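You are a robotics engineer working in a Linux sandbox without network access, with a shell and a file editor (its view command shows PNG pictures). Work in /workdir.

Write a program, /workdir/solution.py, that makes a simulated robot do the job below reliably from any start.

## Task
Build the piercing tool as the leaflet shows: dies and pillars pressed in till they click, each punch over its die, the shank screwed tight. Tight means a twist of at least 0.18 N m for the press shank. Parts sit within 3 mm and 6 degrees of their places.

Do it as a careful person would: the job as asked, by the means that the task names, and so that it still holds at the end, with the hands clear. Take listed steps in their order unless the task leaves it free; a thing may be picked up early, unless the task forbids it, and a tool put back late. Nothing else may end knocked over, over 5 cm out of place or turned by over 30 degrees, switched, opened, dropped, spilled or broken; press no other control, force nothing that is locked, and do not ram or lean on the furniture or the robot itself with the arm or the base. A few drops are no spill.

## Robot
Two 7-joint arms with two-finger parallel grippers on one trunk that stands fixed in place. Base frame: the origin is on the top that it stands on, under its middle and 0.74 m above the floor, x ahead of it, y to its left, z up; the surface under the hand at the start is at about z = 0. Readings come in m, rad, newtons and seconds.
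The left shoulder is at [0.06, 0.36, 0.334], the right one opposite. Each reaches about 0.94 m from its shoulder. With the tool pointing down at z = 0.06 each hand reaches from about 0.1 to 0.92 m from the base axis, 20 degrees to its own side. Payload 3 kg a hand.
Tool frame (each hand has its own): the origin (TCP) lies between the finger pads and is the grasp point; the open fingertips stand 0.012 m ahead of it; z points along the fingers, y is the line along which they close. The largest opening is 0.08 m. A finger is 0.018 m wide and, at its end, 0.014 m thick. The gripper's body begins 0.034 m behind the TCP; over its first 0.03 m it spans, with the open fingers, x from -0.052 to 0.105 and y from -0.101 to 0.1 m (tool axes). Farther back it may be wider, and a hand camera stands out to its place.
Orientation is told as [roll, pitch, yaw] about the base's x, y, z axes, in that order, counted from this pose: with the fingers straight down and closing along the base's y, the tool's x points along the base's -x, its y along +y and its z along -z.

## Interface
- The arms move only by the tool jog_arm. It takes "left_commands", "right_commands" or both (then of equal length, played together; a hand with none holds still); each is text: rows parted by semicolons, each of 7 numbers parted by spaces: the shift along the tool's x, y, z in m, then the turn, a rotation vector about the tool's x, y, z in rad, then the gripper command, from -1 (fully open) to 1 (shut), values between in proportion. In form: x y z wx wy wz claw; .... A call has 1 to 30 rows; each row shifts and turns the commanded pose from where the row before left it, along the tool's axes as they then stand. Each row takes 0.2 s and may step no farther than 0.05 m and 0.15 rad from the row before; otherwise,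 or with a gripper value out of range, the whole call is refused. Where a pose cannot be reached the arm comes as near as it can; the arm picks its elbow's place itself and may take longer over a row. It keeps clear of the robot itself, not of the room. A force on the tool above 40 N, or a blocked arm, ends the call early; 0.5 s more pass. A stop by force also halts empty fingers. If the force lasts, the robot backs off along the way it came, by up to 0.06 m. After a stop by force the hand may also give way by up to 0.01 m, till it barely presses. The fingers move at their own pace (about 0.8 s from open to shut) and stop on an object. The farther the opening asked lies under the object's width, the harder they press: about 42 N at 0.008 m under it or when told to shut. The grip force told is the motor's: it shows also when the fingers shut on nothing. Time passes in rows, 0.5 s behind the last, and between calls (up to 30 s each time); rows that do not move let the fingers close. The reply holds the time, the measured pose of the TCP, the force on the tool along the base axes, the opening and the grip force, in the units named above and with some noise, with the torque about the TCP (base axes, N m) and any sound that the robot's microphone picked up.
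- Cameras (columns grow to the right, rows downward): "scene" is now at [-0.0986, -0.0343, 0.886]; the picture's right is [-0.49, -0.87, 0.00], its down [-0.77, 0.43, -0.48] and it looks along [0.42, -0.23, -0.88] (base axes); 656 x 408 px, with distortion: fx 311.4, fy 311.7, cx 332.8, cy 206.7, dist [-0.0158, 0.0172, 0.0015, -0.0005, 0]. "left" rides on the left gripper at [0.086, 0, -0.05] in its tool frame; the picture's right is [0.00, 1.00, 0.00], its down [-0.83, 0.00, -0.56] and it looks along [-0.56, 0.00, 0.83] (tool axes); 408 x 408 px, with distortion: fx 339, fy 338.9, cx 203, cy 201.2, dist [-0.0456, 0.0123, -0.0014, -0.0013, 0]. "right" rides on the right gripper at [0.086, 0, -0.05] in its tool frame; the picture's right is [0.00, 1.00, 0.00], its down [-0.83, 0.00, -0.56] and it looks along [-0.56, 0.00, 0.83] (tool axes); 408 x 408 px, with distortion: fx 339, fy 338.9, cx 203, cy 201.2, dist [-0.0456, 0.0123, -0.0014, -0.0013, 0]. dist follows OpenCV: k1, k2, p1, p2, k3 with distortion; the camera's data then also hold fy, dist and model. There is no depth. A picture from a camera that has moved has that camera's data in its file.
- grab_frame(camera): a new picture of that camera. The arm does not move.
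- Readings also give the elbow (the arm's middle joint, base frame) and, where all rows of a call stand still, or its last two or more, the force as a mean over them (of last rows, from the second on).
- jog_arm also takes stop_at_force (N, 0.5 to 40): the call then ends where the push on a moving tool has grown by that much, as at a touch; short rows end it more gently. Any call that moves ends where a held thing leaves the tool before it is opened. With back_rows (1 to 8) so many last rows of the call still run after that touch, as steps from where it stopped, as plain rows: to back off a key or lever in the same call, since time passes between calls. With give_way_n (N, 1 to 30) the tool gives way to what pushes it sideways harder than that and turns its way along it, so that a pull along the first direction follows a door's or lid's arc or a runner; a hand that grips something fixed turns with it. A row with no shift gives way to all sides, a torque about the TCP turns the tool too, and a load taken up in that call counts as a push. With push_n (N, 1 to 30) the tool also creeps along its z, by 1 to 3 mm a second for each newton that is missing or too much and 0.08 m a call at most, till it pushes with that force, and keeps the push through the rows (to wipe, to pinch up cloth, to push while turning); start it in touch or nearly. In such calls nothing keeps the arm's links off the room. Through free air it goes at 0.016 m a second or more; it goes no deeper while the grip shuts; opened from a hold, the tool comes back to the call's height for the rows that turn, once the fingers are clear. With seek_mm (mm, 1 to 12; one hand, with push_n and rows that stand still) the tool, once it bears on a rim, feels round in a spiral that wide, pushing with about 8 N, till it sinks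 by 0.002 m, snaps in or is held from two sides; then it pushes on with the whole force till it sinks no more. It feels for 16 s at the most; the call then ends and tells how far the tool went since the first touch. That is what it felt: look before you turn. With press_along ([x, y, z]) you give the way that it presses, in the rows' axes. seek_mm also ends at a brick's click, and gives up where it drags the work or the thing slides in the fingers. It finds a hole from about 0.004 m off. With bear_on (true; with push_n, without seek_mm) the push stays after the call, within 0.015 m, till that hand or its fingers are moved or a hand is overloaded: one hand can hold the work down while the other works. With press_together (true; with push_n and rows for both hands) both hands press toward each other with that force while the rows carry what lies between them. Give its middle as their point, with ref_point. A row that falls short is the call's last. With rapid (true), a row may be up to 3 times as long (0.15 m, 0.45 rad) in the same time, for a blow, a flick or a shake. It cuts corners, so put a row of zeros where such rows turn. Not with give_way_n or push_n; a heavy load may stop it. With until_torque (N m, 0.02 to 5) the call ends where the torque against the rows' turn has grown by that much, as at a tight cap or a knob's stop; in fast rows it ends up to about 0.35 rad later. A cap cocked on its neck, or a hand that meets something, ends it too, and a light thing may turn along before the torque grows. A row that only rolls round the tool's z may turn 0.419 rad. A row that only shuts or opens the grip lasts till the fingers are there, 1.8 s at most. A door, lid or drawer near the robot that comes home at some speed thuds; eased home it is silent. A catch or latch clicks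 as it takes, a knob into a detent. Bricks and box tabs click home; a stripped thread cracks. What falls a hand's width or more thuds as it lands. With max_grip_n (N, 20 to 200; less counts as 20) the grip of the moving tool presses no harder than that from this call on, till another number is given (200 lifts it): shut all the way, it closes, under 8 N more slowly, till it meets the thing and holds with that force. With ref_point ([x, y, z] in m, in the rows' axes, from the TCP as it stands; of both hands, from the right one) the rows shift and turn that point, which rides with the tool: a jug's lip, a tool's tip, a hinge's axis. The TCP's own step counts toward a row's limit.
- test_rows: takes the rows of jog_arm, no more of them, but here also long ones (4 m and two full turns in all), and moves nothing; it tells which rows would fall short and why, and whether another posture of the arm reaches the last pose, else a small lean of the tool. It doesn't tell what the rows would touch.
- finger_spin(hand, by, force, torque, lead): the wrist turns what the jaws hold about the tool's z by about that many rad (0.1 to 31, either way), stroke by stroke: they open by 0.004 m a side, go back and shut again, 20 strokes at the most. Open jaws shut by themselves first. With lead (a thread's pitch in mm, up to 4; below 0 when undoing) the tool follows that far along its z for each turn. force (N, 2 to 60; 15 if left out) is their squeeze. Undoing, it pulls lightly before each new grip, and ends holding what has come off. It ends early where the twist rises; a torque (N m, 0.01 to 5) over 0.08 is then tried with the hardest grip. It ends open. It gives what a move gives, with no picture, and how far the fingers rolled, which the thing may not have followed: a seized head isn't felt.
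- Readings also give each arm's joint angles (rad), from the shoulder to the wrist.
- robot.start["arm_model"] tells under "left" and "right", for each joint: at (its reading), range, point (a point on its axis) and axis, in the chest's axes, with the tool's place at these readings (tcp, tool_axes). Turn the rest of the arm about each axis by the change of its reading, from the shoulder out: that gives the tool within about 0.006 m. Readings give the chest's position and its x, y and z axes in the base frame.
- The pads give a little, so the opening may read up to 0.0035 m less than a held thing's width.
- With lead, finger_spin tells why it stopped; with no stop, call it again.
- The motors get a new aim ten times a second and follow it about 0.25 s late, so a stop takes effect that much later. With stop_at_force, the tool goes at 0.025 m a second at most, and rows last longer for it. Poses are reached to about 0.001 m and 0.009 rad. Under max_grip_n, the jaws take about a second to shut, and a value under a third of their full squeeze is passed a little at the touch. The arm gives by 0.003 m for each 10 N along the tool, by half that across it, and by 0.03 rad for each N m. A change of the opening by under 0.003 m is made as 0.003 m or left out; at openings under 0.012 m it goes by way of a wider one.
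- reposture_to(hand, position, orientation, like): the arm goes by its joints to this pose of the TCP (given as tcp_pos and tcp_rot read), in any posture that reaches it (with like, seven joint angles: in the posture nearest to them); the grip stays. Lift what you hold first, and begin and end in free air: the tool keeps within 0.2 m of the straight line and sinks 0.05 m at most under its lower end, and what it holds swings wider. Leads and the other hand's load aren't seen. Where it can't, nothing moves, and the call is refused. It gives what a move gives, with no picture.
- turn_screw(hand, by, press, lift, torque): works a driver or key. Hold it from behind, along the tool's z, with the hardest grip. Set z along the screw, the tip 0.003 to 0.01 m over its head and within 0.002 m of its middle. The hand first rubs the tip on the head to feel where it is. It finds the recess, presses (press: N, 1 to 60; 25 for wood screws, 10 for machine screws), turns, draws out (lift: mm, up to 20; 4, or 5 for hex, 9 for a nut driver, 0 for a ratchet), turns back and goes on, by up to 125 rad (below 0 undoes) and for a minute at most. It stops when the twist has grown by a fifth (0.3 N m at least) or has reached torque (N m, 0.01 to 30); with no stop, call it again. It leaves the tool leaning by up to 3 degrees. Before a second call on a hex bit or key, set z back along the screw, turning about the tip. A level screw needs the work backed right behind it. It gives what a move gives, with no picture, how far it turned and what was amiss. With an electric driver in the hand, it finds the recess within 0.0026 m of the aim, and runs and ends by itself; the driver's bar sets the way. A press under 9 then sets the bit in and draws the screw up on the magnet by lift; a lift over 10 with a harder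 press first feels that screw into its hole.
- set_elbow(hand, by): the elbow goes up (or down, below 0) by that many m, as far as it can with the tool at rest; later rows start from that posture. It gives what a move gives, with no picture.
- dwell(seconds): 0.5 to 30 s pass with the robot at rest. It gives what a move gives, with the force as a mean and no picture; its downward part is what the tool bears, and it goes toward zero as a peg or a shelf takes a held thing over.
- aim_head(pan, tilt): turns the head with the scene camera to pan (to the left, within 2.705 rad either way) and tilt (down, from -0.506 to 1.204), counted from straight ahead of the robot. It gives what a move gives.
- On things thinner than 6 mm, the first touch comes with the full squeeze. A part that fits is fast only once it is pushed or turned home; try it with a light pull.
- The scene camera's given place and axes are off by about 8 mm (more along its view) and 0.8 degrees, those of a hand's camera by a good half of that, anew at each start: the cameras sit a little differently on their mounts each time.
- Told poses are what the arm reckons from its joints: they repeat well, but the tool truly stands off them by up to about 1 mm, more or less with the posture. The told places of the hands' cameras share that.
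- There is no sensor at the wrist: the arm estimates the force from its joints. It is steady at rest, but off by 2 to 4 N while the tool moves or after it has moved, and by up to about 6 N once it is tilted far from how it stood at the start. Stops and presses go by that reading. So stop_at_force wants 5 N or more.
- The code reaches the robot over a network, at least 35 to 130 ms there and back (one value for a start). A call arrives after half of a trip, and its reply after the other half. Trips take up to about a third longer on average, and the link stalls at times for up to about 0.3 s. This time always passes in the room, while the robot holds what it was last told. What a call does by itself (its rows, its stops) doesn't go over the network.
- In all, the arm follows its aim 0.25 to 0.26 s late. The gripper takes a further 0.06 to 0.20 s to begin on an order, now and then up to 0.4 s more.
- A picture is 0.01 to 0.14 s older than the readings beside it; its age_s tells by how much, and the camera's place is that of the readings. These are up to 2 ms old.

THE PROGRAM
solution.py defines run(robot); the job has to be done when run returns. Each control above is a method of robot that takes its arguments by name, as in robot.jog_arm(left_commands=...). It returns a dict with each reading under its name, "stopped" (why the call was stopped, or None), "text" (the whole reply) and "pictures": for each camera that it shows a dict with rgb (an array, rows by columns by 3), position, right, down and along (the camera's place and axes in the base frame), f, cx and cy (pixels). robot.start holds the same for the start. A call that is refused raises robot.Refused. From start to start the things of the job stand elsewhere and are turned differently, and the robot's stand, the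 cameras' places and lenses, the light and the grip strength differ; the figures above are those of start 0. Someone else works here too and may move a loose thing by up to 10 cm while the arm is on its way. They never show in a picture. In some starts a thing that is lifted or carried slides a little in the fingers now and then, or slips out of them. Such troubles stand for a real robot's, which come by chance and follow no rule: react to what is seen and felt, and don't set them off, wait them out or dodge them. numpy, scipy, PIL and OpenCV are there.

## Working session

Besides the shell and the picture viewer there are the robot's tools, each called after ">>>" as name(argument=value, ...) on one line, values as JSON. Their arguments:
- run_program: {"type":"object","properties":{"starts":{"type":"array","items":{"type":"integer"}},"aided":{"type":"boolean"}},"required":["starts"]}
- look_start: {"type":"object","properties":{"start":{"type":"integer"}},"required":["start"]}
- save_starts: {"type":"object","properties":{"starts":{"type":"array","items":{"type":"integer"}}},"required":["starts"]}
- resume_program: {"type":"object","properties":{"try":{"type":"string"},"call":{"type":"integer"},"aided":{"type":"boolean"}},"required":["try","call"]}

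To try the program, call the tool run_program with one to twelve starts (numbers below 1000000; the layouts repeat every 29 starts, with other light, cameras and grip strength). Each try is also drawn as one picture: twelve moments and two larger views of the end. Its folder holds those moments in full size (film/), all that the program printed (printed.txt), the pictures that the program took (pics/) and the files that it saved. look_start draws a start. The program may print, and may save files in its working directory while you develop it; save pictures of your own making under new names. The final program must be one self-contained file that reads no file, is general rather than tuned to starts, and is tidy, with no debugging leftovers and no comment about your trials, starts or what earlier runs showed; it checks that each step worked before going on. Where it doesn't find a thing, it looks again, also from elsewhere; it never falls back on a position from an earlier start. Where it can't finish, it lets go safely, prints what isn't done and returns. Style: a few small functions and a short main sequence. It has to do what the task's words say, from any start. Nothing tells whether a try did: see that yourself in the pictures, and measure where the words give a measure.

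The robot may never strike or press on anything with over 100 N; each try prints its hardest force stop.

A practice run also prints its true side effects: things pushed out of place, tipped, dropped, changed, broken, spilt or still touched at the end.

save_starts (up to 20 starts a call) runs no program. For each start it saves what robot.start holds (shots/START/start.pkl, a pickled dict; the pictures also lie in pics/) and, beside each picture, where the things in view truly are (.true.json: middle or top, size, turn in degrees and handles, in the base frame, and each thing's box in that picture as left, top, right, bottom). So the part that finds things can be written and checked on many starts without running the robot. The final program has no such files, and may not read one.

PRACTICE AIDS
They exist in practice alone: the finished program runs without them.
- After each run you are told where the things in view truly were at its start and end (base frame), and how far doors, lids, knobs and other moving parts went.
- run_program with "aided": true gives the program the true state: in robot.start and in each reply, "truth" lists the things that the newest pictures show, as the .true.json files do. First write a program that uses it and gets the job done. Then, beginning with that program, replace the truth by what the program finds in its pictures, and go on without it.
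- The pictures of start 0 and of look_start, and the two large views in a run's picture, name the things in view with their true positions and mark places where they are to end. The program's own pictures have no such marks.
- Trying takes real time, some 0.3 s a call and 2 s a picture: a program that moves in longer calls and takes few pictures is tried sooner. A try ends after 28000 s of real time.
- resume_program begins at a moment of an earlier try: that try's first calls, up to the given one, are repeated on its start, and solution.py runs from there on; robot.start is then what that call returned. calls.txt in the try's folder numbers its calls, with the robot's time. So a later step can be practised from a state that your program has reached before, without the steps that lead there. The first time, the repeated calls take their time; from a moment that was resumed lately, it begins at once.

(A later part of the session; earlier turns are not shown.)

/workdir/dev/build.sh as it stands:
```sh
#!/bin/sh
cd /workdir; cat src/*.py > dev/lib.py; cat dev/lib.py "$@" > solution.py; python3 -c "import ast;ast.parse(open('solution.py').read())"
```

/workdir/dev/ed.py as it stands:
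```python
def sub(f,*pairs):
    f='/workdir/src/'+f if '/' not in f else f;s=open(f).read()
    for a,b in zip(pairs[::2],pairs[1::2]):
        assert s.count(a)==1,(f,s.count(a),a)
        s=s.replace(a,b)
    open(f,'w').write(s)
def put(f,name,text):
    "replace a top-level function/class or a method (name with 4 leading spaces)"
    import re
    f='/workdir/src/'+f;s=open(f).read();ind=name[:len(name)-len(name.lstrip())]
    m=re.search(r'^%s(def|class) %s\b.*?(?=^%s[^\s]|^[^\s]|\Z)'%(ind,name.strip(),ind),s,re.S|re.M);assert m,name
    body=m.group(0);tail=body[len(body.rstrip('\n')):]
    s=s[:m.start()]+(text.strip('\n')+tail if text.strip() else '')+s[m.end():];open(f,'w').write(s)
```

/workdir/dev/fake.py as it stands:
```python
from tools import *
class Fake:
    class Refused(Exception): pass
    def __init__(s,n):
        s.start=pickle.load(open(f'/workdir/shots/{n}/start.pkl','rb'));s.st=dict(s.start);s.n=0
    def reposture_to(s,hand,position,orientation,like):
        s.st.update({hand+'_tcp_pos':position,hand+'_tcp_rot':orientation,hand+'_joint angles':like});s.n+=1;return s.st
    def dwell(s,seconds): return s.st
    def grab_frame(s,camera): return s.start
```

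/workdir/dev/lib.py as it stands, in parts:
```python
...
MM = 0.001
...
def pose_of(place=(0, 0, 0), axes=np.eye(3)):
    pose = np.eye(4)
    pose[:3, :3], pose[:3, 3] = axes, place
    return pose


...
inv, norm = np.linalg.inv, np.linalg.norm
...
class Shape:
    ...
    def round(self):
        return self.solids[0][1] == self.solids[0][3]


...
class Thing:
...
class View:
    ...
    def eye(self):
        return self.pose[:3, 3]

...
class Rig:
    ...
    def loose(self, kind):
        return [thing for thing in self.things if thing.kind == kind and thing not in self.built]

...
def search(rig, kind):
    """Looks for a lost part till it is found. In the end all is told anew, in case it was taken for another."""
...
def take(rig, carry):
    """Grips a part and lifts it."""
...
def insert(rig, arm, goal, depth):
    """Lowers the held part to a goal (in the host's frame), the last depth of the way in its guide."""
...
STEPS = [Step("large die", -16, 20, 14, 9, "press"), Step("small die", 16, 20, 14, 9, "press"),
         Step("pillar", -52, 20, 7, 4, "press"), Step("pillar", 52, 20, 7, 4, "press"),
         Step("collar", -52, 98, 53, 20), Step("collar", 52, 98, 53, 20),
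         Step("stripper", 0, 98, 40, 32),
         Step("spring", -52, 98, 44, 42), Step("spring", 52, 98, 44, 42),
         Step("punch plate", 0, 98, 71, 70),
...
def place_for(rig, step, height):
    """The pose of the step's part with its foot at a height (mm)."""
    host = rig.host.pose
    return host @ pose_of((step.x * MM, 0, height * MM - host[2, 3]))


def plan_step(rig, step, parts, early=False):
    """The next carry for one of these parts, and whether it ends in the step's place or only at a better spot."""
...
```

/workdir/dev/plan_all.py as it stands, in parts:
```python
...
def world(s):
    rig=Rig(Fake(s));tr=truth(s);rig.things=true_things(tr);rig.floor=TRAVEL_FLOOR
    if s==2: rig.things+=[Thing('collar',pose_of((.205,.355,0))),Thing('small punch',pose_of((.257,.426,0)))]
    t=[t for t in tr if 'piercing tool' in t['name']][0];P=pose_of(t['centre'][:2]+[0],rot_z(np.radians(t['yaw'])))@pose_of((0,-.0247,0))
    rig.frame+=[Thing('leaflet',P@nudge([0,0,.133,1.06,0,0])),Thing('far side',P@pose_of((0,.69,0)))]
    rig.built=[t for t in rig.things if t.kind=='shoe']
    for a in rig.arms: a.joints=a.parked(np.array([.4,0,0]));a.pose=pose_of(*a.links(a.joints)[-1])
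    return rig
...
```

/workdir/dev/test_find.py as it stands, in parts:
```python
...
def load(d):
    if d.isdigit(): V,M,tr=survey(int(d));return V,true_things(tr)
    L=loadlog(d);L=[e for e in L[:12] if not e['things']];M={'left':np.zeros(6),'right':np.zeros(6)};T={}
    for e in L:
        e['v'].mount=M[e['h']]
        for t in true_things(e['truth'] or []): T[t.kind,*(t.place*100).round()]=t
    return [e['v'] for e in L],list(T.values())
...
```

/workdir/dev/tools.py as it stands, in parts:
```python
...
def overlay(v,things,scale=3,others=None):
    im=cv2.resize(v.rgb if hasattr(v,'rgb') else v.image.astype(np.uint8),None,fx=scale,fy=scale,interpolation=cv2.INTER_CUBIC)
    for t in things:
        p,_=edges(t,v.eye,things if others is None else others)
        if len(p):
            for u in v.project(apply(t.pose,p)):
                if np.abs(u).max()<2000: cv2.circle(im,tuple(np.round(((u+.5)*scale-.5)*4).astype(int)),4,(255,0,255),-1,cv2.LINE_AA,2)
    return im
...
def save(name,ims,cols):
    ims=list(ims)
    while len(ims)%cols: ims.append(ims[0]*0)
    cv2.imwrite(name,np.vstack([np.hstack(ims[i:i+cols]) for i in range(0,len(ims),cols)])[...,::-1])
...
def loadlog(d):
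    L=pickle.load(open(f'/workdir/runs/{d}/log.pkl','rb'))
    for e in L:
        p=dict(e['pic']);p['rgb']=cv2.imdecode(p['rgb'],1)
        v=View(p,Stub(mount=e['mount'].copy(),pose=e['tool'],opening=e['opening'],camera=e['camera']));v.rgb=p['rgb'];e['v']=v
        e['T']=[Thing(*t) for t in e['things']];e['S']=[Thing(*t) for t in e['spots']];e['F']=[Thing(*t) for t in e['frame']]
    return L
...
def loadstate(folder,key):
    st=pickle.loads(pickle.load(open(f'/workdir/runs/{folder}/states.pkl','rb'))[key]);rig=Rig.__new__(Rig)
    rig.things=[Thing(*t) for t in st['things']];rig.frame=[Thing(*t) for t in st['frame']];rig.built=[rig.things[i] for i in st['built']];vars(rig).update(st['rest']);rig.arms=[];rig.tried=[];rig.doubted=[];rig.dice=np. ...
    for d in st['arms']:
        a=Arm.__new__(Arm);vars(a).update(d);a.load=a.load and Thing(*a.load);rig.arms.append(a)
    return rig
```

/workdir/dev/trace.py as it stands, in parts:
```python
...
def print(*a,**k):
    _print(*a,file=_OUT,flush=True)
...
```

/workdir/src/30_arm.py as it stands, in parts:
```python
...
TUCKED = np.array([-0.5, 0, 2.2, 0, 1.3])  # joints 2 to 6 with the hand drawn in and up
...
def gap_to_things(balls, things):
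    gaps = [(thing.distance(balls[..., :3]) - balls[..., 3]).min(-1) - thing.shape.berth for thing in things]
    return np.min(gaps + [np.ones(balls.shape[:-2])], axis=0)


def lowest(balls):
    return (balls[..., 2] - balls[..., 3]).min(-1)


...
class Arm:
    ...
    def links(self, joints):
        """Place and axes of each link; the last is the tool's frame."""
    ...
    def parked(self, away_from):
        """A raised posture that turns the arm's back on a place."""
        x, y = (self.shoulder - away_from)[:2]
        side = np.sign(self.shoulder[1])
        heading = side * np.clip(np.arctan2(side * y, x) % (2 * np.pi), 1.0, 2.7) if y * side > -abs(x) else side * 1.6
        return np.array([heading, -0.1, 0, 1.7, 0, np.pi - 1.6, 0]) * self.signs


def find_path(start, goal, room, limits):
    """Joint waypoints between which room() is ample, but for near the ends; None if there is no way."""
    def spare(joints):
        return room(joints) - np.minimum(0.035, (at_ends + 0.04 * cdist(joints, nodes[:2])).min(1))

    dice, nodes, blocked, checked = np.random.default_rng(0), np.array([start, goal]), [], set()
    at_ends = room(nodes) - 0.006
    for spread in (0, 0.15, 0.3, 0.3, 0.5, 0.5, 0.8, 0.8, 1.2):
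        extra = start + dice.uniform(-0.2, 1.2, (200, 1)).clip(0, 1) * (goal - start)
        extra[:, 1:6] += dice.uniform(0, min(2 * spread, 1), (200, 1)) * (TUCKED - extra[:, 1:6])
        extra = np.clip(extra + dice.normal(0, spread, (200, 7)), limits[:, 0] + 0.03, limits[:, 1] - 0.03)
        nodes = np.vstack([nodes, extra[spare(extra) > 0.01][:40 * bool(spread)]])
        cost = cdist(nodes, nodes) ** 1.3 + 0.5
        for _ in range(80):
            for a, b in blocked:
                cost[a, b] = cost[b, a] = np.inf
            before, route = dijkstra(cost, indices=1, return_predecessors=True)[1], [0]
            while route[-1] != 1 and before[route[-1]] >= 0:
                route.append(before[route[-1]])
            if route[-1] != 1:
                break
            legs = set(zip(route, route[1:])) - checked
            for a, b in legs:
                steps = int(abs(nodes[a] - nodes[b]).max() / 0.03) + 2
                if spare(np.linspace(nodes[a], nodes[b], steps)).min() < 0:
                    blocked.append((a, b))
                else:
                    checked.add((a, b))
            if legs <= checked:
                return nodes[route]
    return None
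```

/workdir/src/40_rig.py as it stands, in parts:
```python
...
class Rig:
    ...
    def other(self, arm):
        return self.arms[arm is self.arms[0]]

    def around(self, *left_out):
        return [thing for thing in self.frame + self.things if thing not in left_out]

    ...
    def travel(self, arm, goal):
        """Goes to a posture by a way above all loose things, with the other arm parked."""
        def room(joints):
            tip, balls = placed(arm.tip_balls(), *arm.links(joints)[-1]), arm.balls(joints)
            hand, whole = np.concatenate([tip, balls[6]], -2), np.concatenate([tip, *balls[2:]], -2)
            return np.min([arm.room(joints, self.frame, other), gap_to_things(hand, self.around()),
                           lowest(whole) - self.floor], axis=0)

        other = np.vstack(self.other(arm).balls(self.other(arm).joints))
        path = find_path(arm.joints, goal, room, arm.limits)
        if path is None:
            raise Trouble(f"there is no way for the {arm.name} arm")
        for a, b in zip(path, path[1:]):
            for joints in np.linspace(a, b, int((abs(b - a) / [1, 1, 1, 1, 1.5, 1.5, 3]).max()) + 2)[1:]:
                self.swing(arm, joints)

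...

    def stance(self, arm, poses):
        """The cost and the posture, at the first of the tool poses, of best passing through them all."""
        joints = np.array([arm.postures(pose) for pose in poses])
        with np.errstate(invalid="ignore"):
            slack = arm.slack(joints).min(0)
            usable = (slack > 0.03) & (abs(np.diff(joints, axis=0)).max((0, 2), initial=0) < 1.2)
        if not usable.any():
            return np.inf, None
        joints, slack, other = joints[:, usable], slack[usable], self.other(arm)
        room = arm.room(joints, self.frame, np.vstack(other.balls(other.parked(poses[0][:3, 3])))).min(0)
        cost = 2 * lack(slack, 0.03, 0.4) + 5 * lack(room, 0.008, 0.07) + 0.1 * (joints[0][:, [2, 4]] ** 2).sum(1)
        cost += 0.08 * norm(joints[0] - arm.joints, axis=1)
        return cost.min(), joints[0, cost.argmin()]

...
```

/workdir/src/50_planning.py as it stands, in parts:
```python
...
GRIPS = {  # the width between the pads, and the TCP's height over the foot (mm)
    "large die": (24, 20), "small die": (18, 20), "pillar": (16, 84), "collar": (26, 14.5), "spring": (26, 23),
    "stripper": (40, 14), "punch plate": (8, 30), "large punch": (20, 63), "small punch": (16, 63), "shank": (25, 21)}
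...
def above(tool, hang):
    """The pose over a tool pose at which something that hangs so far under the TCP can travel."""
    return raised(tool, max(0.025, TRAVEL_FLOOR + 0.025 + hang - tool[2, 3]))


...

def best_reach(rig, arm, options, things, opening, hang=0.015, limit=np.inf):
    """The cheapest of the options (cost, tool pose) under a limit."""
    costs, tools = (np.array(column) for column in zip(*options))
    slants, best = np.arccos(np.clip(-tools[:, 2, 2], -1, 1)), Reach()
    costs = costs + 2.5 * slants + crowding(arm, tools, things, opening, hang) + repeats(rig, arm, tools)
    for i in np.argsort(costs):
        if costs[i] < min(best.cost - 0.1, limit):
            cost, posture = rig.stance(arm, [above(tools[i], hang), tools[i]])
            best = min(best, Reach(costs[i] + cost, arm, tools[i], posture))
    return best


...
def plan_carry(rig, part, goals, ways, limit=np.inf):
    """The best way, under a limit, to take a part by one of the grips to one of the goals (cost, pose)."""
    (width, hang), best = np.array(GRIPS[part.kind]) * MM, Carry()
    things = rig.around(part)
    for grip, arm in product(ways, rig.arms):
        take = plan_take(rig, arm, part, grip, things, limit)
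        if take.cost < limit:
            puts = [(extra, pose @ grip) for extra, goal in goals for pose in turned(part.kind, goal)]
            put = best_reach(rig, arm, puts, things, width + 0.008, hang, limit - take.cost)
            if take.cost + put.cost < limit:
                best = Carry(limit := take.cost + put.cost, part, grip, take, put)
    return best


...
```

```bash
cd /workdir; awk '/== stripper/{f=1} f' runs/029_start6/trace.txt | sed -e 's/  */ /g' | cut -c1-150 | head -60; echo ......; awk '/== stripper/{f=1} f' runs/029_start2/trace.txt | sed -e 's/  */ /g' | cut -c1-190 | head -28
```

```text
== stripper 0 call 306 cpu82
 take left stripper [ 258.5 -306.8 0. ] slant -0.25 cost 1.2+1.9
 #307 jog l t582 [-242.3 788.5 520.9] F [-1.6 -1.9 0.4] w53.9 sl0.78 
 #308 rep r t585 [ 415.4 -658.6 258.7] F [0.9 0.5 1.5] w34.1 sl0.64 
 #309 rep r t587 [ -4.4 -872.2 386.9] F [ 0. -0.3 2.4] w34.1 sl0.99 
 #310 rep r t590 [-413.9 -584.9 520.7] F [-0.1 -0.3 2.3] w34.1 sl0.27 
 #311 rep l t592 [-25.3 925. 470.8] F [-1.4 -1.9 -0.1] w53.9 sl1.08 {'OFF': ([-1.78, 0.05, 0.08, 1.65, -0.04, 1.47, -0.36], [-1.57, 0.05, -0.14, 1.65,
 #312 rep l t594 [249.2 941.8 415.3] F [-0.6 -0.1 -0.6] w53.9 sl1.04 
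 #313 rep l t597 [685.2 566. 401.8] F [-0.6 -2.6 -0.5] w53.9 sl0.93 
 #314 rep l t600 [637.8 -37.9 396.7] F [-1.2 -2.2 1.2] w53.9 sl0.81 
 #315 rep l t602 [ 258.8 -305.6 138. ] F [ 0.7 -1.5 -0.7] w53.9 sl0.87 
 spot v49 stripper 0.41 [-0.8 -0.4 0. 0. 0. 6.9]
 #318 jog l t606 [ 257.5 -307.6 35.7] F [-0.3 -0.8 0.9] w53.9 sl0.76 
 spot v50 stripper 0.47 [ 0.4 0.2 0. 0. 0. -1.4]
 #321 jog l t610 [ 258.8 -307.3 15.9] F [ 0. -1.6 1.3] w53.9 sl0.72 
 #322 jog l t611 [ 258.8 -307.2 15.9] F [-0.3 -2.2 1.4] w40.0 sl0.72 
 #323 jog l t613 [ 258.3 -306.9 39.4] F [-0.1 -1. -3. ] w40.0 foot [ 257.6 -306.7 23.5] sl0.77 
 #324 jog l t615 [ 258.7 -306.9 138.6] F [ 0. -1.4 -5. ] w40.0 foot [ 258. -306.7 122.7] sl0.86 
 #325 rep l t618 [ 446.2 -204.8 236.6] F [-1.5 -1.7 -3. ] w40.0 foot [ 448.3 -203.6 220.9] sl1.21 
 #326 rep l t621 [ 332.3 -234.7 139.5] F [-0.1 -2. -2.7] w40.0 foot [ 332.8 -235.3 123.6] sl1.02 
 spot v51 stripper 0.54 [ 0.7 -0.3 -0.3 1.6 3.5 0. ]
 spot v51 stripper 0.54 [ 0.8 -0.3 -0.3 1.5 3.7 0.1]
 spot v51 stripper 0.54 [ 0.8 -0.2 -0.3 0.9 4. 0.5]
 spot v51 stripper 0.54 [ 0.8 -0.2 -0.4 1. 4.1 0.3]
 spot v51 shoe 0.33 [ 0.2 1.2 -0. 0. 0. -11.7]
 >> follow_tool #328
 #329 rep l t626 [ 356.3 -228.6 329.9] F [-0.1 -0.6 -2.7] w40.0 foot [ 346.4 -234.3 318.8] sl0.80 
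 spot v52 shoe 0.23 [ -0.1 0.4 0. 0. 0. -18.7]
 #332 rep l t630 [ 292. -304.5 328.8] F [ 0.3 -0.1 -1.6] w40.0 foot [ 282.1 -310.1 317.7] sl0.62 
 spot v53 shoe 0.18 [ -4.1 -2.4 0. 0. -0. -120.9]
 #335 rep l t634 [ 470.3 -220.5 328.8] F [ 1. -0.6 -1.9] w40.0 foot [ 464.6 -230.4 317.8] sl0.45 
 spot v54 shoe 0.44 [ -0.7 1.7 0. 0. 0. -16.5]
 #338 rep l t640 [ 335.6 -121. 329.2] F [-0.5 -1.2 -3.2] w40.0 foot [ 324.1 -121. 318.2] sl1.21 
 spot v55 shoe 0.14 [ 6.6 7.6 0. 0. 0. -195.1]
 #341 rep l t645 [497. 288.1 418.6] F [ 0.8 -0.5 -1.4] w40.0 foot [489.6 282.1 405.8] sl1.00 
 #342 rep l t646 [341.2 490.8 389.4] F [ 0.1 -1.1 -0.9] w40.0 foot [331.4 485.1 378.3] sl0.76 
 #345 rep l t650 [615.2 456.5 388.9] F [ 0.8 -0.5 -2.8] w40.0 foot [609.5 446.6 377.8] sl0.97 
 #348 rep l t653 [560.2 140.6 388.9] F [ 0.4 0.5 -1.5] w40.0 foot [550.3 134.8 377.9] sl1.08 
 #351 rep l t657 [346.7 189.2 389. ] F [ 1.8 -0.8 -1.9] w40.0 foot [335.3 189.2 377.9] sl0.78 
 #354 rep l t660 [130.9 88.1 389. ] F [ 0.9 -1.4 -1.1] w40.0 foot [121. 93.8 377.9] sl0.60 
 #357 rep l t664 [ 310.6 -101.6 389.1] F [-1.2 -1.4 -3. ] w40.0 foot [300.7 -95.9 378. ] sl1.02 
 #360 rep l t669 [586.8 308. 426.6] F [ 0.6 -1.2 -1.9] w40.0 foot [578.4 305. 413.4] sl1.06 
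 #361 rep l t671 [395. 769.2 471.4] F [ 1.1 -2.1 -3.7] w40.0 foot [392.6 763.5 456.7] sl1.10 {'OFF': ([-0.78, 0.02, -0.13, 1.66, 0.07, 1.65, 0.16], [-
 #362 rep l t674 [-93.2 862.1 520.6] F [-0.1 -2.5 -2.9] w40.0 foot [-92.2 859. 505. ] sl1.15 {'OFF': ([-1.71, -0.1, -0.15, 1.7, -0.01, 1.54, 0.01], [-
 #363 rep r t677 [ 37.1 -773.1 455. ] F [1. 0.5 2.8] w34.1 sl1.02 
 #364 rep r t680 [ 325.5 -506.5 388.8] F [-0.5 -0.4 1.4] w34.1 sl0.70 
 #367 rep r t684 [ 614.8 -457.4 388.9] F [-0.3 -0.3 2. ] w34.1 sl0.97 
 #370 rep r t688 [ 561.3 -141.8 388.1] F [ 0.3 -0.9 1.2] w34.1 sl1.08 
 #373 rep r t691 [ 346.9 -190.1 388.4] F [ 0.8 -0.2 2.1] w34.1 sl0.78 
 #376 rep r t695 [131.6 -88.1 388.5] F [-0.4 0. 1. ] w34.1 sl0.61 
 #379 rep l t698 [-305.7 735.7 520.9] F [ 0.3 -2. -2.7] w40.0 foot [-303.4 733.3 505.3] sl0.56 
 #380 rep r t700 [311.6 102. 388.3] F [-0.9 0.4 2.2] w34.1 sl1.02 
 spot v56 shoe 0.00 [0. 0. 0. 0. 0. 0.]
 spot v57 shoe 0.00 [0. 0. 0. 0. 0. 0.]
 spot v58 shoe 0.25 [ 1.8 1.7 0. 0. 0. -37.2]
 spot v59 shoe 0.00 [0. 0. 0. 0. 0. 0.]
 spot v60 shoe 0.00 [0. 0. 0. 0. 0. 0.]
 spot v61 shoe 0.04 [ -4. -14.4 -0. 0. 0. -230.3]
 spot v62 shoe 0.76 [-1.4 2.5 0. 0. 0. -4.6]
 spot v62 shoe 0.77 [-0.5 -4.9 0. 0. 0. 3.1]
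......
== stripper 0 call 328 cpu82
 take right stripper [111.1 165.6 0. ] slant 0.00 cost 1.9+3.7
 #329 jog r t553 [319.1 279. 152.7] F [0.6 1.1 0.5] w53.7 sl1.12 
 #330 rep l t556 [-74.3 868. 520.4] F [ 0.2 0.8 -0.4] w24.3 sl1.02 
 #331 rep r t557 [354. 181.5 208.9] F [-1. 1.5 -0.3] w53.7 sl1.04 
 #332 rep r t559 [110.9 165.5 139.3] F [-0.2 -1.5 0.3] w53.7 sl0.80 
 spot v52 stripper 0.59 [ 0.3 -0.6 0. 0. 0. -3.3]
 #335 jog r t563 [111.5 165.2 36.3] F [ 0. -0.9 1.4] w53.7 sl0.86 
 spot v53 stripper 0.63 [ 0. 0.4 0. 0. 0. -1.8]
 #338 jog r t566 [112.2 165.9 14.3] F [-0.3 0. 0.9] w53.7 sl0.84 
 #339 jog r t566 [112. 165.7 14.3] F [-0.4 -0.4 0.8] w40.0 sl0.84 
 #340 jog r t568 [112.3 165. 38.3] F [-0.4 -1.2 -4. ] w40.0 foot [112. 165.1 24. ] sl0.86 
 #341 jog r t570 [111.6 165.4 139.2] F [ 0.8 -0.6 -3.7] w40.0 foot [111.3 165.5 124.9] sl0.80 
 #342 rep r t573 [ 591.5 -178.8 474.2] F [ 1. 0.7 -3.1] w39.8 foot [ 594.3 -183.5 461. ] sl1.22 
!! #342 the stripper slipped out
stripper: the stripper slipped out
 >> search #342
 #343 rep r t576 [ 588.2 -603.9 328.5] F [-0.1 -1.9 1.8] w0.0 sl0.81 
 missing ['stripper']
 #346 rep r t579 [ 517.1 -700.2 328.9] F [-0.4 -2.4 0.9] w0.0 sl0.81 
 missing ['stripper']
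 #349 rep r t584 [ 675.5 -653.4 329.6] F [ 0.2 -0.7 -0.3] w0.0 sl0.54 
 missing ['stripper']
 #352 rep r t587 [ 538.9 -512.1 329.3] F [ 0.7 -0.8 0.8] w0.0 sl1.19 
 missing ['stripper']
 #355 rep l t589 [236.4 741.2 452.1] F [-0.4 0.7 0.9] w24.3 sl1.05 
 #356 rep l t592 [340.4 490.8 391.1] F [ 1.3 1.3 -0.7] w24.3 sl0.77 
 #359 rep l t595 [615.2 456. 391.5] F [-0.1 1.2 -0.8] w24.3 sl0.96 
```

View /workdir/runs/029_start2/film.png

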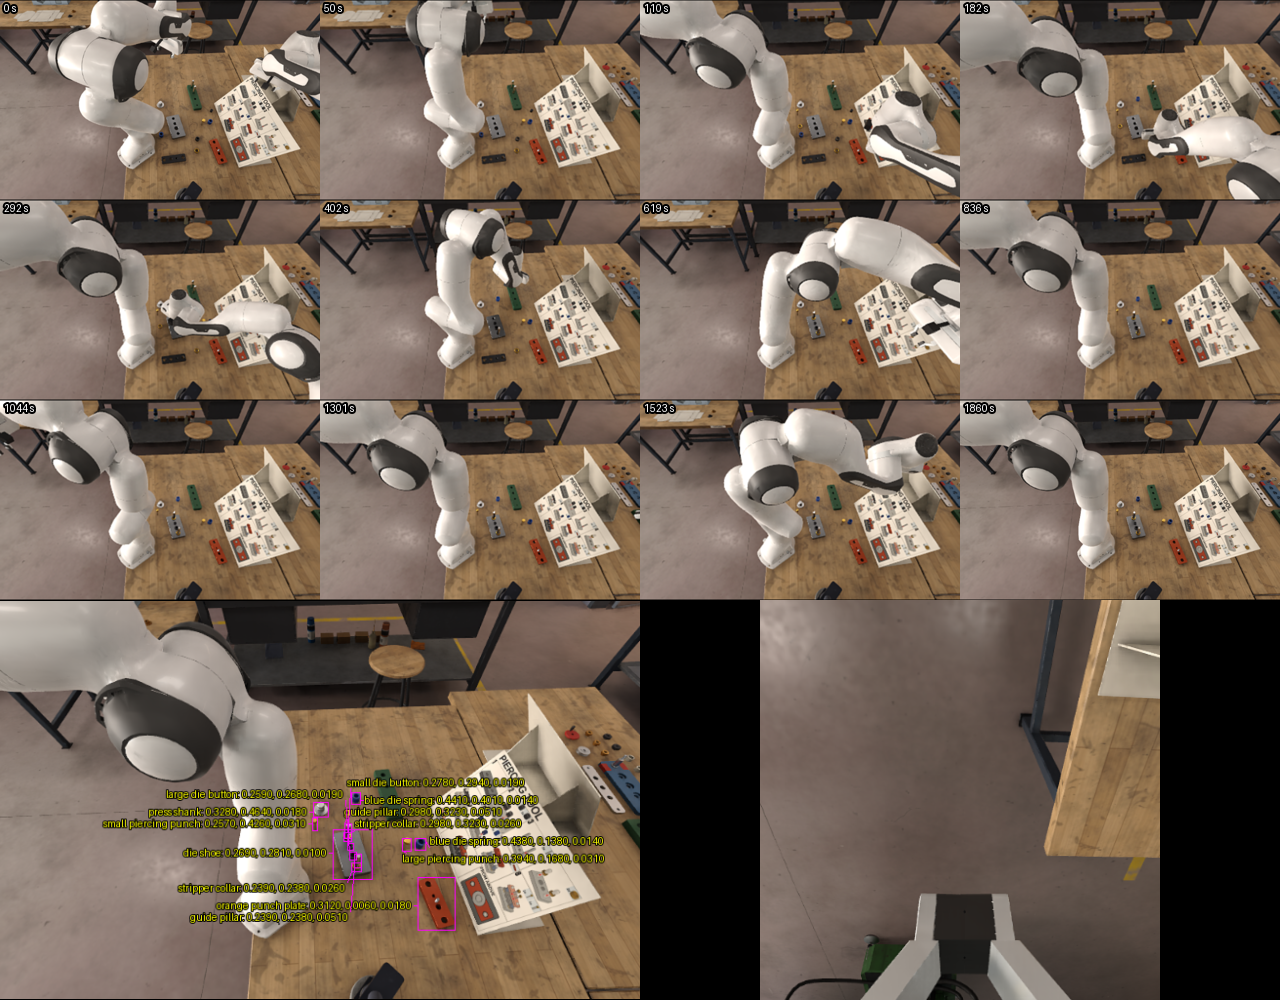

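```bash
cd /workdir; cat dev/tools.py; cat dev/ed.py
```

```text
import sys,pickle,json,glob,time; sys.path[:0]=['/workdir/dev','/workdir/tmp']
from lib import *
import lib
N={'die shoe':'shoe','black stripper plate':'stripper','blue die spring':'spring','orange punch plate':'punch plate','stripper collar':'collar','pillar and punch holder':'holder','guide pillar':'pillar','large die button':'large die','small die button':'small die','large piercing punch':'large punch','small piercing punch':'small punch','press shank':'shank'}
def overlay(v,things,scale=3,others=None):
    im=cv2.resize(v.rgb if hasattr(v,'rgb') else v.image.astype(np.uint8),None,fx=scale,fy=scale,interpolation=cv2.INTER_CUBIC)
    for t in things:
        p,_=edges(t,v.eye,things if others is None else others)
        if len(p):
            for u in v.project(apply(t.pose,p)):
                if np.abs(u).max()<2000: cv2.circle(im,tuple(np.round(((u+.5)*scale-.5)*4).astype(int)),4,(255,0,255),-1,cv2.LINE_AA,2)
    return im
def crop(v,im,c,w,scale=3):
    u=((v.project(np.array(c))+.5)*scale).astype(int);im=cv2.copyMakeBorder(im,w,w,w,w,0);u=np.clip(u,0,int(408*scale))
    return im[u[1]:u[1]+2*w,u[0]:u[0]+2*w]
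def save(name,ims,cols):
    ims=list(ims)
    while len(ims)%cols: ims.append(ims[0]*0)
    cv2.imwrite(name,np.vstack([np.hstack(ims[i:i+cols]) for i in range(0,len(ims),cols)])[...,::-1])
def true_things(truth):
    out=[]
    for t in truth:
        P=pose_of(t['centre'][:2]+[t['foot_top_z'][0]],rot_z(np.radians(t['yaw'])))
        if t['name'] in N and t['tilt']<5: out.append(Thing(N[t['name']],P))
    return out

class Stub:
    def __init__(s,**k): s.__dict__.update(k)
OFFSET=np.array([0,-.0423,-.0908])
def mkview(pic,tool,opening,mount):
    v=View(pic,Stub(mount=mount,pose=tool,opening=opening,camera=inv(pose_of(-OFFSET))));v.rgb=pic['rgb'];return v
def survey(s):
    d=pickle.load(open(f'/workdir/runs/007_start{s}/survey.pkl','rb'));M={'left':np.zeros(6),'right':np.zeros(6)};V=[]
    for w in d['views']:
        h,r=w['h'],w['read']
        V.append(mkview(w['pic'],pose_of(r[h+'_tcp_pos'],Rotation.from_euler('xyz',r[h+'_tcp_rot']).as_matrix()@DOWN),r[h+'_gripper_width'],M[h]))
    return V,M,d['truth']
FRAME=[Thing("mast foot", np.eye(4)), Thing("mast", pose_of((-0.007, 0, 0.11), rot_y(-0.2)))]+[Thing('arm base',pose_of((.06,y,0))) for y in(.36,-.36)]
KINDS=[k for k in list(SHAPES)[:12] if k!='pillar']
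def loadlog(d):
    L=pickle.load(open(f'/workdir/runs/{d}/log.pkl','rb'))
    for e in L:
        p=dict(e['pic']);p['rgb']=cv2.imdecode(p['rgb'],1)
        v=View(p,Stub(mount=e['mount'].copy(),pose=e['tool'],opening=e['opening'],camera=e['camera']));v.rgb=p['rgb'];e['v']=v
        e['T']=[Thing(*t) for t in e['things']];e['S']=[Thing(*t) for t in e['spots']];e['F']=[Thing(*t) for t in e['frame']]
    return L
def show(d,ids,out,cols=3,w=200,scale=3,centre=None):
    L=loadlog(d);ims=[]
    for i in ids:
        e=L[i];v=e['v'];im=overlay(v,e['S'] or e['T'],scale)
        im=crop(v,im,apply(e['tool'],[0,0,.015]) if centre is None else centre,w,scale) if w else im
        ims.append(cv2.putText(np.ascontiguousarray(im),str(i),(3,16),0,.6,(255,255,0),2))
    save(out,ims,cols)
np.set_printoptions(suppress=True,linewidth=200,precision=4)
def loadstate(folder,key):
    st=pickle.loads(pickle.load(open(f'/workdir/runs/{folder}/states.pkl','rb'))[key]);rig=Rig.__new__(Rig)
    rig.things=[Thing(*t) for t in st['things']];rig.frame=[Thing(*t) for t in st['frame']];rig.built=[rig.things[i] for i in st['built']];vars(rig).update(st['rest']);rig.arms=[];rig.tried=[];rig.doubted=[];rig.dice=np.random.default_rng(0);rig.last=st['last']
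    for d in st['arms']:
        a=Arm.__new__(Arm);vars(a).update(d);a.load=a.load and Thing(*a.load);rig.arms.append(a)
    return rig
def sub(f,*pairs):
    f='/workdir/src/'+f if '/' not in f else f;s=open(f).read()
    for a,b in zip(pairs[::2],pairs[1::2]):
        assert s.count(a)==1,(f,s.count(a),a)
        s=s.replace(a,b)
    open(f,'w').write(s)
def put(f,name,text):
    "replace a top-level function/class or a method (name with 4 leading spaces)"
    import re
    f='/workdir/src/'+f;s=open(f).read();ind=name[:len(name)-len(name.lstrip())]
    m=re.search(r'^%s(def|class) %s\b.*?(?=^%s[^\s]|^[^\s]|\Z)'%(ind,name.strip(),ind),s,re.S|re.M);assert m,name
    body=m.group(0);tail=body[len(body.rstrip('\n')):]
    s=s[:m.start()]+(text.strip('\n')+tail if text.strip() else '')+s[m.end():];open(f,'w').write(s)
```

```bash
cd /workdir; cat > tmp/d1.py <<'E'
import sys;sys.path.insert(0,'/workdir/dev')
from tools import *
L=loadlog('029_start6');ims=[]
for i in (49,51,52,54):
    e=L[i];v=e['v'];ims+= [cv2.resize(v.rgb,None,fx=1.5,fy=1.5)] if i==49 else [cv2.resize(overlay(v,e['S'][-8:],3),None,fx=.5,fy=.5,interpolation=cv2.INTER_AREA)]
save('tmp/o.png',ims,2)
rig=loadstate('029_start2',328)
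step=STEPS[6]
c,f=plan_step(rig,step,rig.loose('stripper'))
print(c.take.arm.name,c.take.posture,c.put.posture,c.take.cost,c.put.cost,c.take.arm.joints)
E
python3 tmp/d1.py
```

```text
right [ 0.2643  0.7057  1.217   2.2342 -0.9219  0.8688 -0.3477] [ 1.1832  0.6103  0.0825  1.7079 -0.0643  0.826  -2.8077] 1.9047549848482754 3.686842493852349 [ 1.021  0.607  0.173  1.703 -0.03   0.768 -0.834]
```

View /workdir/tmp/o.png

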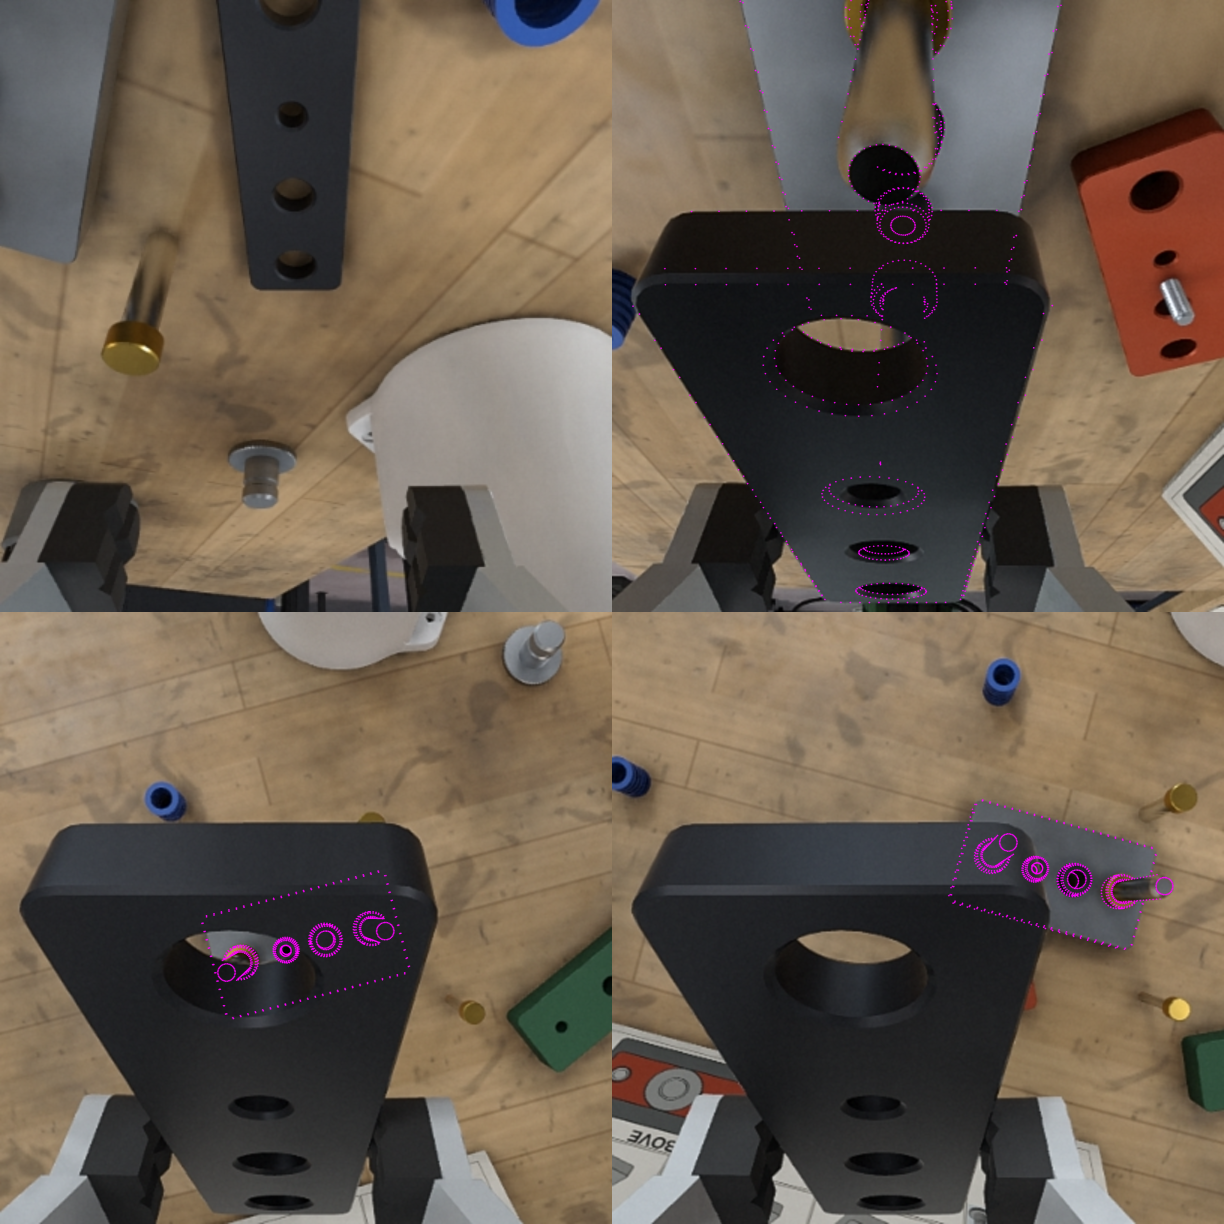

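```bash
cd /workdir; cat > tmp/carry.py <<'E'
import re,sys,glob,numpy as np
rows=[]
for f in sorted(sum([glob.glob(f'/workdir/runs/{p}*/trace.txt') for p in sys.argv[1:]],[])):
    pts=[];kind=None
    def flush():
        if len(pts)>1:
            P=np.array(pts);a,b=P[0,:2],P[-1,:2];d=b-a;t=np.clip((P[:,:2]-a)@d/max(d@d,1),0,1)
            rows.append((f.split('/')[3],kind,P[:,2].max(),np.linalg.norm(P[:,:2]-a-t[:,None]*d,axis=1).max(),len(P)-1))
    last=None
    for l in open(f):
        if l.startswith('  take'): flush();pts=[];kind=' '.join(l.split()[2:4]);on=True
        m=re.search(r'#\d+ (\w+) .*foot \[([^\]]*)\]',l)
        if m and kind:
            p=[float(x) for x in m.group(2).split()]
            if m.group(1)=='rep' and on: pts=(pts or [last])+[p]
            elif pts: on=False
            last=p
    flush()
H=np.array([r[2] for r in rows]);D=np.array([r[3] for r in rows]);print(len(rows),'height pct',np.percentile(H,[25,50,75,90,97]).round(),'aside',np.percentile(D,[25,50,75,90,97]).round(),'legs',np.bincount([r[4] for r in rows]))
E
python3 tmp/carry.py 018 019 020 023 024 029; cat dev/plan_all.py
```

```text
199 height pct [185. 220. 260. 310. 450.] aside [ 42.  79. 130. 175. 262.] legs [  0  12 152  15   9   5   2   1   2   0   0   0   0   0   0   0   0   1]
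from fake import *
from plot import truth
import os
os.chdir('/workdir')
def world(s):
    rig=Rig(Fake(s));tr=truth(s);rig.things=true_things(tr);rig.floor=TRAVEL_FLOOR
    if s==2: rig.things+=[Thing('collar',pose_of((.205,.355,0))),Thing('small punch',pose_of((.257,.426,0)))]
    t=[t for t in tr if 'piercing tool' in t['name']][0];P=pose_of(t['centre'][:2]+[0],rot_z(np.radians(t['yaw'])))@pose_of((0,-.0247,0))
    rig.frame+=[Thing('leaflet',P@nudge([0,0,.133,1.06,0,0])),Thing('far side',P@pose_of((0,.69,0)))]
    rig.built=[t for t in rig.things if t.kind=='shoe']
    for a in rig.arms: a.joints=a.parked(np.array([.4,0,0]));a.pose=pose_of(*a.links(a.joints)[-1])
    return rig
def tag(r,c): return '%s%.0f%s'%(r.arm.name[0],c,'/'*round(np.arccos(min(1,-r.tool[2,2]))/.25))
def move(rig,step,parts,early=False):
    o=''
    for _ in range(1 if early else 4):
        c,final=plan_step(rig,step,parts,early);part=c.part or parts[0]
        if c.part is None:
            if step.kind!='stripper': o+='XXX';break
            try: r=plan_touch(rig,part,0,(0,-.03,.03,-.055,.055));sh=plan_drag(rig,part,r)
            except Trouble as t: o+=str(t);break
            o+='drag:%s@%.0f%s>'%(tag(r,r.cost),1e3*(inv(part.pose)@r.tool)[0,3],(sh@part.pose[:3,:3]*1e3)[:2].round());part.pose=pose_of(sh)@part.pose
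        else:
            o+=tag(c.take,c.cost);part.pose=c.goal
            if final: break
            o+='>'
    return part,o
if __name__=='__main__':
  for s in sys.argv[1:]:
    rig=world(int(s.rstrip('abcd')));t0=time.time();out=[]
    if not s.isdigit():
        for t in rig.things: t.pose[:2,3]+=np.random.default_rng(ord(s[-1])).normal(0,.001,2)
    stack=list(rig.built)
    for step in STEPS:
        for part in rig.loose(step.kind):
            if awkwardness(rig,part,rig.frame+stack)==np.inf: out.append('['+step.kind+' '+move(rig,step,[part],True)[1]+']')
        stack.append(Thing(step.kind,place_for(rig,step,step.seat)))
    out.append('%.0fs'%(time.time()-t0))
    for step in STEPS:
        parts=rig.loose(step.kind);seat=place_for(rig,step,step.seat)
        if not parts: o='-';part=Thing(step.kind,seat);rig.things.append(part)
        else: part,o=move(rig,step,parts)
        part.pose=seat;rig.built.append(part)
        if step.fixing=='press':
            try: r=plan_touch(rig,part);o+='p'+tag(r,r.cost)
            except Trouble: o+='pXXX'
        out.append(o)
    print(s,*out,'%.0fs'%(time.time()-t0),flush=True)
```

```bash
cd /workdir/dev && python3 - <<'E'
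from ed import *
put('30_arm.py','find_path','''
def find_path(start, goal, room, limits):
    """Joint waypoints between which room() is ample, but for near the ends; None if there is no way."""
    def spare(joints):
        return room(joints) - np.minimum(0.035, (at_ends + 0.04 * cdist(joints, nodes[:2])).min(1))

    def free(a, b):
        return spare(np.linspace(a, b, int(abs(a - b).max() / 0.03) + 2)).min() >= 0

    dice, nodes, legs = np.random.default_rng(0), np.array([start, goal]), {}
    at_ends = room(nodes) - 0.006
    for spread in (0, 0.04, 0.08, 0.15, 0.3, 0.3, 0.5, 0.5, 0.8, 0.8, 1.2):
        extra = start + dice.uniform(-0.2, 1.2, (200, 1)).clip(0, 1) * (goal - start)
        extra[:, 1:6] += dice.uniform(0, min(2 * spread, 1), (200, 1)) * (TUCKED - extra[:, 1:6])
        extra = np.clip(extra + dice.normal(0, spread, (200, 7)), limits[:, 0] + 0.03, limits[:, 1] - 0.03)
        nodes = np.vstack([nodes, extra[spare(extra) > 0.003][:40 * bool(spread)]])
        cost = cdist(nodes, nodes) ** 1.3 + 0.5
        for _ in range(80):
            for a, b in (leg for leg in legs if not legs[leg]):
                cost[a, b] = cost[b, a] = np.inf
            before, route = dijkstra(cost, indices=1, return_predecessors=True)[1], [0]
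            while before[route[-1]] >= 0:
                route.append(before[route[-1]])
            if route[-1] != 1:
                break
            legs.update({(a, b): free(nodes[a], nodes[b]) for a, b in zip(route, route[1:]) if (a, b) not in legs})
            if all(legs[leg] for leg in zip(route, route[1:])):
                return tighten(nodes[route], free)
    return None


def tighten(path, free):
    """Draws the inner waypoints towards the straight way, as far as the legs stay free."""
    for share, i, joints in product((0.5, 0.4, 0.3), range(1, len(path) - 1), (np.ones(7), *np.eye(7))):
        line = np.linspace(path[i - 1], path[i + 1], 12)
        trial = path[i] + share * joints * (line[norm(line - path[i], axis=1).argmin()] - path[i])
        if abs(trial - path[i]).max() > 0.03 and free(path[i - 1], trial) and free(trial, path[i + 1]):
            path[i] = trial
    return path
''')
sub('40_rig.py','''            return np.min([arm.room(joints, self.frame, other), gap_to_things(hand, self.around()),
                           lowest(whole) - self.floor], axis=0)''','''            loose = np.minimum(gap_to_things(hand, self.things), lowest(whole) - self.floor) * 1.6
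            return np.min([arm.room(joints, self.frame, other), gap_to_things(tip, self.frame), loose], axis=0)''',
'''    def stance(self, arm, poses):
        """The cost and the posture, at the first of the tool poses, of best passing through them all."""''',
'''    def stance(self, arm, poses, start=None):
        """The cost and the posture, at the first of the tool poses, of best passing from a start through them all."""''',
'''        cost += 0.08 * norm(joints[0] - arm.joints, axis=1)''','''        cost += 0.08 * norm(joints[0] - arm.joints, axis=1) if start is None else 0.2 * norm((joints[0] - start)[:, :6], axis=1) ** 2''')
sub('50_planning.py','def best_reach(rig, arm, options, things, opening, hang=0.015, limit=np.inf):','def best_reach(rig, arm, options, things, opening, hang=0.015, limit=np.inf, start=None):',
'rig.stance(arm, [above(tools[i], hang), tools[i]])','rig.stance(arm, [above(tools[i], hang), tools[i]], start)',
'hang, limit - take.cost)','hang, limit - take.cost, take.posture)')
E
cd /workdir; sh dev/build.sh dev/trace.py; cat > dev/paths.py <<'E'
"offline: heights and detours of the carry paths"
from plan_all import *
R=[]
for s in sys.argv[1:]:
    rig=world(int(s));t0=time.time();out=[];tp=0
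    for step in STEPS:
        parts=rig.loose(step.kind);seat=place_for(rig,step,step.seat)
        if not parts: part=Thing(step.kind,seat);rig.things.append(part)
        for _ in range(3 if parts else 0):
            c,final=plan_step(rig,step,parts);part=c.part or parts[0]
            if c.part is None: out.append('X');break
            arm=c.take.arm;o=rig.other(arm);o.joints=o.parked(c.put.tool[:3,3]);arm.joints=c.take.posture;arm.opening=GRIPS[part.kind][0]*MM
            rig.things.remove(part);arm.load=Thing(part.kind,inv(c.grip));Q=[arm.joints];rig.swing=lambda arm,j:Q.append(j);t1=time.time()
            try: rig.travel(arm,c.put.posture)
            except Trouble: out.append('NOWAY')
            tp+=time.time()-t1
            P=np.array([(pose_of(*arm.links(q)[-1])@arm.load.pose)[:3,3] for a,b in zip(Q,Q[1:]) for q in np.linspace(a,b,8)] or [[0,0,0]])*1e3
            a,b=P[0,:2],P[-1,:2];d=b-a;t=np.clip((P[:,:2]-a)@d/max(d@d,1),0,1);R.append((P[:,2].max(),np.linalg.norm(P[:,:2]-a-t[:,None]*d,axis=1).max(),P[:,2].min()))
            if R[-1][0]>220 or R[-1][1]>130: out.append('%s %s h%.0f a%.0f'%(step.kind,arm.name[0],*R[-1][:2]))
            arm.joints=c.put.posture;arm.load=None;part.pose=c.goal;rig.things.append(part)
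            if final: break
        part.pose=seat;rig.built.append(part)
    print(s,out,'%.0fs path %.1fs'%(time.time()-t0,tp),flush=True)
R=np.array(R);print(len(R),'height',np.percentile(R[:,0],[25,50,75,90,97]).round(),'aside',np.percentile(R[:,1],[25,50,75,90,97]).round(),'low',R[:,2].min().round())
E
cd dev; (python3 paths.py 2 3 12 10 5 25 > ../tmp/p1.txt 2>&1 &  python3 paths.py 6 11 28 13 27 1 > ../tmp/p2.txt 2>&1; wait); cat ../tmp/p1.txt ../tmp/p2.txt
```

```text
2 ['X'] 26s path 1.3s
3 ['stripper r h161 a178', 'shank l h228 a72'] 47s path 11.2s
12 [] 23s path 1.0s
10 [] 18s path 0.5s
5 [] 20s path 1.1s
25 ['small die l h313 a48', 'NOWAY'] 64s path 9.8s
82 height [129. 142. 159. 176. 199.] aside [  8.  23.  40.  67. 107.] low 0.0
6 ['X'] 25s path 0.5s
11 ['pillar r h130 a162', 'stripper r h200 a221', 'small punch r h148 a164', 'shank r h166 a238'] 32s path 4.4s
28 ['stripper l h159 a153', 'small punch l h149 a140'] 50s path 4.4s
13 [] 35s path 2.2s
27 [] 19s path 0.9s
1 [] 12s path 0.6s
78 height [128. 139. 148. 163. 191.] aside [ 10.  21.  52. 115. 164.] low 112.0
```

```bash
cd /workdir/dev; sed -i "s/except Trouble: out.append('NOWAY')/except Trouble: out.append('NOWAY %s %s %s %s %s %s'%(step.kind,arm.name,final,c.take.posture.round(2),c.put.posture.round(2),part.place))/" paths.py; python3 paths.py 25; python3 plan_all.py 25
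```

```text
25 ['small die l h313 a48', 'NOWAY pillar left True [ 0.61  0.39  1.16  2.14 -0.55  1.39 -3.29] [ 0.94  1.09  0.7   0.93 -0.11  1.26 -1.55] [ 0.037 -0.103  0.005]'] 54s path 7.4s
14 height [128. 135. 168. 174. 259.] aside [ 11.  19.  56.  93. 114.] low 0.0
25 6s l4//pl1 l6//pl4/ l2/pl0 l10//pl6/ l3// r9/// r15///>r10 l2 l7/ r6/// l2 l4// l3 77s
```

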